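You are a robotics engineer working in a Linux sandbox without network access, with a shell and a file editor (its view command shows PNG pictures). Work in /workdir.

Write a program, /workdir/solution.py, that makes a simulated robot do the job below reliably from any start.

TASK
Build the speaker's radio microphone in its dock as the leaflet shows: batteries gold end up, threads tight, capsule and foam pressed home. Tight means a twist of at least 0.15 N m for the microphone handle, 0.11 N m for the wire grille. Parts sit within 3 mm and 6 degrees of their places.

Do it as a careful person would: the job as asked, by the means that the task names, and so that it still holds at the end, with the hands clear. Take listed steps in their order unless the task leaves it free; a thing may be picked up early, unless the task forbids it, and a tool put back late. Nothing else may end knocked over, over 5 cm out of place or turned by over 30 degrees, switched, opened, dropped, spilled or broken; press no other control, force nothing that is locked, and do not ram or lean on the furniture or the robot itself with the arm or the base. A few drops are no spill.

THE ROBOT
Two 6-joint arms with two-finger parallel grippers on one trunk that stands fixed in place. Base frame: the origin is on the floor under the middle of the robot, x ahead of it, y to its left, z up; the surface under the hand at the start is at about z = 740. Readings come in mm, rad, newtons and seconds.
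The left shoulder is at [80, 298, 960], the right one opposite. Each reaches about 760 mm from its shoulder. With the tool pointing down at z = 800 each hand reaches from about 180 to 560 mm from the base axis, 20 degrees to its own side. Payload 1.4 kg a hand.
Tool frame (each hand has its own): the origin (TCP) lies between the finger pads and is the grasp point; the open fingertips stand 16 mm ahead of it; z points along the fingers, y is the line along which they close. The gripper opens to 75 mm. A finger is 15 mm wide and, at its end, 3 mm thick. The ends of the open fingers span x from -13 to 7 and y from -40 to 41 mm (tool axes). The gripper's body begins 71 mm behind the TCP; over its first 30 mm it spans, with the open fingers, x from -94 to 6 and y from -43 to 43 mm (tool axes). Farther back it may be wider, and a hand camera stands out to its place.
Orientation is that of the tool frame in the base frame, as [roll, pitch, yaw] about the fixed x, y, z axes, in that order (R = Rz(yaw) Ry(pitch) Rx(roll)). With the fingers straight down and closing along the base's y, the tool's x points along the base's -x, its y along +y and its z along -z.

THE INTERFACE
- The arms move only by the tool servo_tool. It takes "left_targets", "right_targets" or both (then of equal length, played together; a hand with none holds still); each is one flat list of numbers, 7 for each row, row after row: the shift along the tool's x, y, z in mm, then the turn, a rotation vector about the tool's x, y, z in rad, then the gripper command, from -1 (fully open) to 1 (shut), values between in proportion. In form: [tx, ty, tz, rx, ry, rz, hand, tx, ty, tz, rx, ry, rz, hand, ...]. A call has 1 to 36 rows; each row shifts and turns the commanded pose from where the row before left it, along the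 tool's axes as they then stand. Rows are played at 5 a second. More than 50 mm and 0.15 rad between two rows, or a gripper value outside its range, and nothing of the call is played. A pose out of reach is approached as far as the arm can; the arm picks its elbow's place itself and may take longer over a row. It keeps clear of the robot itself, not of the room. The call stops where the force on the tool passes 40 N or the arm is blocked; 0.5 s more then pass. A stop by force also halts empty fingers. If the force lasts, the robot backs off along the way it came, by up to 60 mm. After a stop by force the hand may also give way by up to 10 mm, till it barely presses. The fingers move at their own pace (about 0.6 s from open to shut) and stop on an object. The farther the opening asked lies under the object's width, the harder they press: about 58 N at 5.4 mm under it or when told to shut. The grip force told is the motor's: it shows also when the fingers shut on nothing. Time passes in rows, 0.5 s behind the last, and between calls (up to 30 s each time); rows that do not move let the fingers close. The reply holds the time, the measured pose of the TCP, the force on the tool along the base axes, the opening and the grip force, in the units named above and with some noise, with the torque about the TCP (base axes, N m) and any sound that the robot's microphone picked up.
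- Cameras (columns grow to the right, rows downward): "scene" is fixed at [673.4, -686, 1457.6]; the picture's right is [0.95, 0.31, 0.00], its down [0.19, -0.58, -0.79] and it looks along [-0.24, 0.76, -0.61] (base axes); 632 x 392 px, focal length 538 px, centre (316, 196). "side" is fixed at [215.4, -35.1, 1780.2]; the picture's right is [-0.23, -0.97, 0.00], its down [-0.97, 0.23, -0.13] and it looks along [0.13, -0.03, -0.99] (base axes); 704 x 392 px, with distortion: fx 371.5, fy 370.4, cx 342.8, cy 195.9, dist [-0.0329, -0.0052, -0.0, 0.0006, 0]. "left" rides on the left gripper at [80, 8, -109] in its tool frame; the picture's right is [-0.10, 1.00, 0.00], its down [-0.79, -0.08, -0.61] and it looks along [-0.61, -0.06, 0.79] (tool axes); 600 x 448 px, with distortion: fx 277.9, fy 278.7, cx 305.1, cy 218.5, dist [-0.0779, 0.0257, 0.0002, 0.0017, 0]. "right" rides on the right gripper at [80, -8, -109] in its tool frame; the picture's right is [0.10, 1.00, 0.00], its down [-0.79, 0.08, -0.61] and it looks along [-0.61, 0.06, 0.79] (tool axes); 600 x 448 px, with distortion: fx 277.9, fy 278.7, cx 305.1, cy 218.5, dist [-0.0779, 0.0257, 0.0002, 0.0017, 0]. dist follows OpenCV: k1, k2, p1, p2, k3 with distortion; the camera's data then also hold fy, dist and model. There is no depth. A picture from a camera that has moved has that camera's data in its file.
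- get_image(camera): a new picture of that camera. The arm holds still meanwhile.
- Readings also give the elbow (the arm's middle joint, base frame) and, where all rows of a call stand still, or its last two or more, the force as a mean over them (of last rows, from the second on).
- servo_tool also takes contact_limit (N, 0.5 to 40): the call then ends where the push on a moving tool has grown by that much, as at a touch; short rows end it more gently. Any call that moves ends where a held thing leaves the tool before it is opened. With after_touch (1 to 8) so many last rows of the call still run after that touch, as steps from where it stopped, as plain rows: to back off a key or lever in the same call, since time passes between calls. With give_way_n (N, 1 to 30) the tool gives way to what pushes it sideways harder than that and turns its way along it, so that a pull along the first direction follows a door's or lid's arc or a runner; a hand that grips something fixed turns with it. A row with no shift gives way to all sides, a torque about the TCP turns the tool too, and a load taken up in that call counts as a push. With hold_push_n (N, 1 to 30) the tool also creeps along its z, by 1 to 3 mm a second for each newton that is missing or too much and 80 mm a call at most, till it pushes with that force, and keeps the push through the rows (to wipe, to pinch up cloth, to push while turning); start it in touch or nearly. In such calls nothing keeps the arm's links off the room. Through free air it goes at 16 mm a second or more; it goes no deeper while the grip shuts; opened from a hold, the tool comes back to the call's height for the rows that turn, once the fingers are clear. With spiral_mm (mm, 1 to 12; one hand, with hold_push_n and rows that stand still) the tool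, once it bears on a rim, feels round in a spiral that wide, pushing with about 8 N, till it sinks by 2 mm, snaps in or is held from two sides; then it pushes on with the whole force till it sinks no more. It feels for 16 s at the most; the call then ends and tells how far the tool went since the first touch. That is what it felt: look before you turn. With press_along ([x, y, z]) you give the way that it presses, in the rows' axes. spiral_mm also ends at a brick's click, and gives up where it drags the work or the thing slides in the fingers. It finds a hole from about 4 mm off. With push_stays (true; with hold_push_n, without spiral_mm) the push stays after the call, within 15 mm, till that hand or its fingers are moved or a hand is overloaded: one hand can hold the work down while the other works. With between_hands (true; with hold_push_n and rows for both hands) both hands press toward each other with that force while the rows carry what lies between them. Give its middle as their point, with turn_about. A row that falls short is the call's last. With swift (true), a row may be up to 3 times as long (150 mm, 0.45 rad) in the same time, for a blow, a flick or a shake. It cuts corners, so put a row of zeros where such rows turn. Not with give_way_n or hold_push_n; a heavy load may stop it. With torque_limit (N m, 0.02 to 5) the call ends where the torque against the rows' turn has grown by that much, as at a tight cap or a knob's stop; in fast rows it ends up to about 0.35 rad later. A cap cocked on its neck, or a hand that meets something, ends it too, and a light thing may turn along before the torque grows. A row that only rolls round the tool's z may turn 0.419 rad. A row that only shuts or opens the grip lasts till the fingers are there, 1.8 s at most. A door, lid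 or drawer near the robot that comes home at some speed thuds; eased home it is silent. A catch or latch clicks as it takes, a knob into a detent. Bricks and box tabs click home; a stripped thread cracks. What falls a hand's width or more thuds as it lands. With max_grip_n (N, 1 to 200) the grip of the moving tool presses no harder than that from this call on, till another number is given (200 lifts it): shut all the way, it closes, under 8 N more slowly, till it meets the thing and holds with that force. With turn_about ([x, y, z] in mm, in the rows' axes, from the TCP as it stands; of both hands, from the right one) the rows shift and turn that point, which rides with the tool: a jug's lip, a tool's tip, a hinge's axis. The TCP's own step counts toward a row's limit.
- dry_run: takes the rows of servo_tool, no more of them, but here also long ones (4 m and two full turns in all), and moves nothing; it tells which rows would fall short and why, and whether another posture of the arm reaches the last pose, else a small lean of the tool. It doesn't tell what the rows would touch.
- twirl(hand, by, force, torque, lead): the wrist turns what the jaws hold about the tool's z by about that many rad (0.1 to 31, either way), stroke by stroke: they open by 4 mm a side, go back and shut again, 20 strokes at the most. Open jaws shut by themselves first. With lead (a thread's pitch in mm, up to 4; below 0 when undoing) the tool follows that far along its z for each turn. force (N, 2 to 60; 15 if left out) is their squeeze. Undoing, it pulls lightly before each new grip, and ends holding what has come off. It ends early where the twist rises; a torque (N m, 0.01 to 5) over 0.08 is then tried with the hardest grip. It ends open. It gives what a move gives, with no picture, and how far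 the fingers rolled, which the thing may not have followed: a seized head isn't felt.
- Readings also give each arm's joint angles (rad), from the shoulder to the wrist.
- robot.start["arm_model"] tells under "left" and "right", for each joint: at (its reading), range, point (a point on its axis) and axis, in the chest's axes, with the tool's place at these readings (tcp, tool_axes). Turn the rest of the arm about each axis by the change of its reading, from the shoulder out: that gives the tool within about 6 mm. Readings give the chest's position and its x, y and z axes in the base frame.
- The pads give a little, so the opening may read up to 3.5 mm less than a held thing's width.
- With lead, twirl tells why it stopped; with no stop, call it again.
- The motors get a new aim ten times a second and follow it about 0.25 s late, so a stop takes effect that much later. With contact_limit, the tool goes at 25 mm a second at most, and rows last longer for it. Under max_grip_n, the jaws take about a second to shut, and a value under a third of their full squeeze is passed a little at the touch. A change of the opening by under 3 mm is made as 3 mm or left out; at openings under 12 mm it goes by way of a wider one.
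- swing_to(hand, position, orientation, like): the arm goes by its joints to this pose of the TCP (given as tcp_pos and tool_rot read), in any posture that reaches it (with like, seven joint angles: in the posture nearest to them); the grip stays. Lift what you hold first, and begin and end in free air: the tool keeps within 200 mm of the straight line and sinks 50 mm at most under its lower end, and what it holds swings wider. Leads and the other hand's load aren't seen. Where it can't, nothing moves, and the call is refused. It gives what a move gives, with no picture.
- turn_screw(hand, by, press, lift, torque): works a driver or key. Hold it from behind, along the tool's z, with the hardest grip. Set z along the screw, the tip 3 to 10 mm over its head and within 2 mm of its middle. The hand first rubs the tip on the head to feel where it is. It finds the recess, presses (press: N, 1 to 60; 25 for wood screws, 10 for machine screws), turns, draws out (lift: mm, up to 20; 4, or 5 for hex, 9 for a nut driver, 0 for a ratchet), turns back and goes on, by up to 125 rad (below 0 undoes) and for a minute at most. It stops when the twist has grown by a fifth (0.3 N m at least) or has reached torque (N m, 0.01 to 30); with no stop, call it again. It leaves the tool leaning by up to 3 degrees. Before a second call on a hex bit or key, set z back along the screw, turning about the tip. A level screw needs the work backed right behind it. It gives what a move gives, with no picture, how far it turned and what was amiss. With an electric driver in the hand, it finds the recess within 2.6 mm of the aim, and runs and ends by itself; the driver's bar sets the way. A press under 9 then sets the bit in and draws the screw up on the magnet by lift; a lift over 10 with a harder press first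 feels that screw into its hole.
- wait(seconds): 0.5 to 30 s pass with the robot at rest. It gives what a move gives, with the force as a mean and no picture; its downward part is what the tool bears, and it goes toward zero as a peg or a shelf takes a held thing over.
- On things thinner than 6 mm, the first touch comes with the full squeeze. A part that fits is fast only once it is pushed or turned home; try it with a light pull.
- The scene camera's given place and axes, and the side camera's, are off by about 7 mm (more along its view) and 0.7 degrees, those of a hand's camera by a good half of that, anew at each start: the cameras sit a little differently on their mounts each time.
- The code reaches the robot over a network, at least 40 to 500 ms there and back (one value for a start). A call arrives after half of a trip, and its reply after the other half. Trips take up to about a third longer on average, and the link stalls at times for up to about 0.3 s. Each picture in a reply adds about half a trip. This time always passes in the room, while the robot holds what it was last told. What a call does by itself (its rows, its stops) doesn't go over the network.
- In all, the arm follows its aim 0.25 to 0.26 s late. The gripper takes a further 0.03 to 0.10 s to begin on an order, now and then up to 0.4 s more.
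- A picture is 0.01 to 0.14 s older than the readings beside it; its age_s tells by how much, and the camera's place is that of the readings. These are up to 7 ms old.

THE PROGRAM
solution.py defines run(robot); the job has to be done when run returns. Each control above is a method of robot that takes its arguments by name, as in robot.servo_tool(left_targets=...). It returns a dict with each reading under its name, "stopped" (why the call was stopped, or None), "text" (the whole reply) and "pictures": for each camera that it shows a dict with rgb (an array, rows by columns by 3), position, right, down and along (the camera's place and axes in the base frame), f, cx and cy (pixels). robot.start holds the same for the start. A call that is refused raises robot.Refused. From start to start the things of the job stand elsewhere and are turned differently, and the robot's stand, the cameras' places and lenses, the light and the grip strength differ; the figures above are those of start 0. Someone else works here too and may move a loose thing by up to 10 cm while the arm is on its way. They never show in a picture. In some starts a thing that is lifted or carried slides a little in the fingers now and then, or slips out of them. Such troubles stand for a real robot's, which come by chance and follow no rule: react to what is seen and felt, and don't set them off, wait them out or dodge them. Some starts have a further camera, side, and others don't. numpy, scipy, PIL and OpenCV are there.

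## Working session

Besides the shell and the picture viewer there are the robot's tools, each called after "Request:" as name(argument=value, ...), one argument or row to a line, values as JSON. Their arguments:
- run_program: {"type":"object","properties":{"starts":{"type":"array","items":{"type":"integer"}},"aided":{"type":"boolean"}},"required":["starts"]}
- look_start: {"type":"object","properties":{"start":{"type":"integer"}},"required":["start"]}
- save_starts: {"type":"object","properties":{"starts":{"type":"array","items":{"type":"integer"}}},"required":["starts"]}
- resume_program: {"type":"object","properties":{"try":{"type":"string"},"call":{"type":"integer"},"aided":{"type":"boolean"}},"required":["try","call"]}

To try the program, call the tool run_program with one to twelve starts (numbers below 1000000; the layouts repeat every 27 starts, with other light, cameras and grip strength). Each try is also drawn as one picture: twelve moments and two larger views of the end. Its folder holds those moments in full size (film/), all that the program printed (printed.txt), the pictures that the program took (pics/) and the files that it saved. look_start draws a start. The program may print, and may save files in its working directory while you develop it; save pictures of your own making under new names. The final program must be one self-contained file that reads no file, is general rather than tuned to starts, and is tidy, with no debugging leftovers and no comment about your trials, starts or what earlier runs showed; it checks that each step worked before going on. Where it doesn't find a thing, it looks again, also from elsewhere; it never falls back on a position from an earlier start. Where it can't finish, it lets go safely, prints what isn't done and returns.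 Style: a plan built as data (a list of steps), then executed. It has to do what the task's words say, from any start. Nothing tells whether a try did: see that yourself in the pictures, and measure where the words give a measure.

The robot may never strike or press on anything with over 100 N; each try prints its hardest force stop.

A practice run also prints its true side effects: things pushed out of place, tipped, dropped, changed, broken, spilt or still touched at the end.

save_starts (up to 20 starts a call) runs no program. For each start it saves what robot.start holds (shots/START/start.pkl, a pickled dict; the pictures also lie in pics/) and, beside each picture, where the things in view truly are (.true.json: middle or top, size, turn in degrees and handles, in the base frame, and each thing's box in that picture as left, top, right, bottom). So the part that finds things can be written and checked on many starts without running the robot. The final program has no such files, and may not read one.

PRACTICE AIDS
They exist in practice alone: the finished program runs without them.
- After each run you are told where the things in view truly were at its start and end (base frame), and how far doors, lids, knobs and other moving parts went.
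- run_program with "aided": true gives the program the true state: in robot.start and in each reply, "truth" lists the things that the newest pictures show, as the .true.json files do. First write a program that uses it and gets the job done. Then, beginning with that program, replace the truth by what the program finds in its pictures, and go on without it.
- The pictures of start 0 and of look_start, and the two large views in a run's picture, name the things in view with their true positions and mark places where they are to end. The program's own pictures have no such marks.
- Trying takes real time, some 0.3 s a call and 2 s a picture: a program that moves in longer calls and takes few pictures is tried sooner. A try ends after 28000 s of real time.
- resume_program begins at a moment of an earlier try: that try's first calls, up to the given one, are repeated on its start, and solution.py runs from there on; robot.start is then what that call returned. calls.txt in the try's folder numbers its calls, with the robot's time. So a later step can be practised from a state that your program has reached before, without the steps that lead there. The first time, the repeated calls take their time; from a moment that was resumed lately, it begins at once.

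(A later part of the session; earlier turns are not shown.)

View /workdir/runs/062_start3012/film.png

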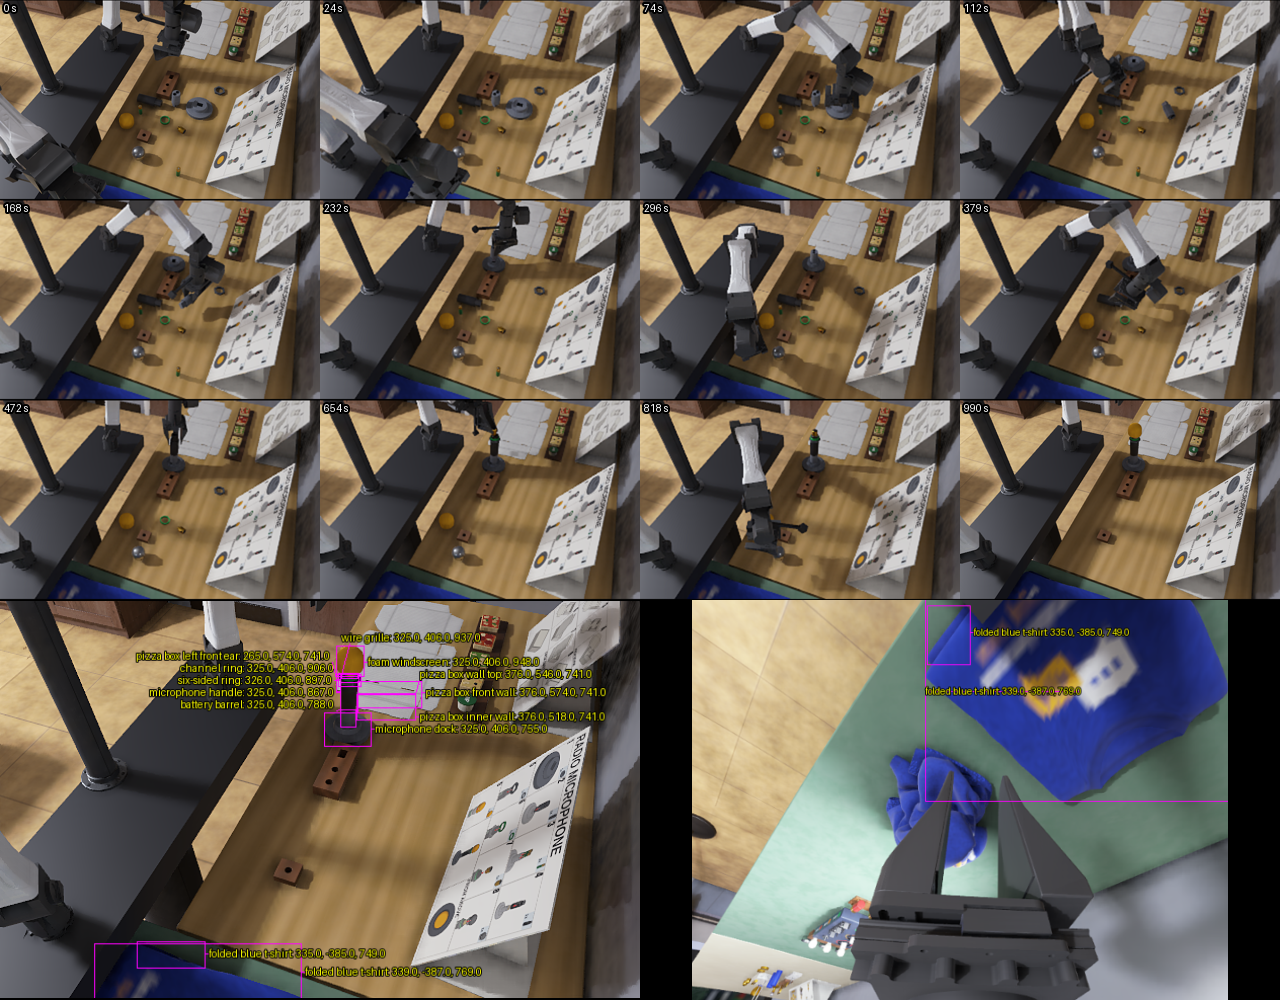

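```bash
cd /workdir && for d in runs/062_start*; do cmp $d/solution.py solution.py || echo "differs $d"; done; echo checked
```

```text
checked
```

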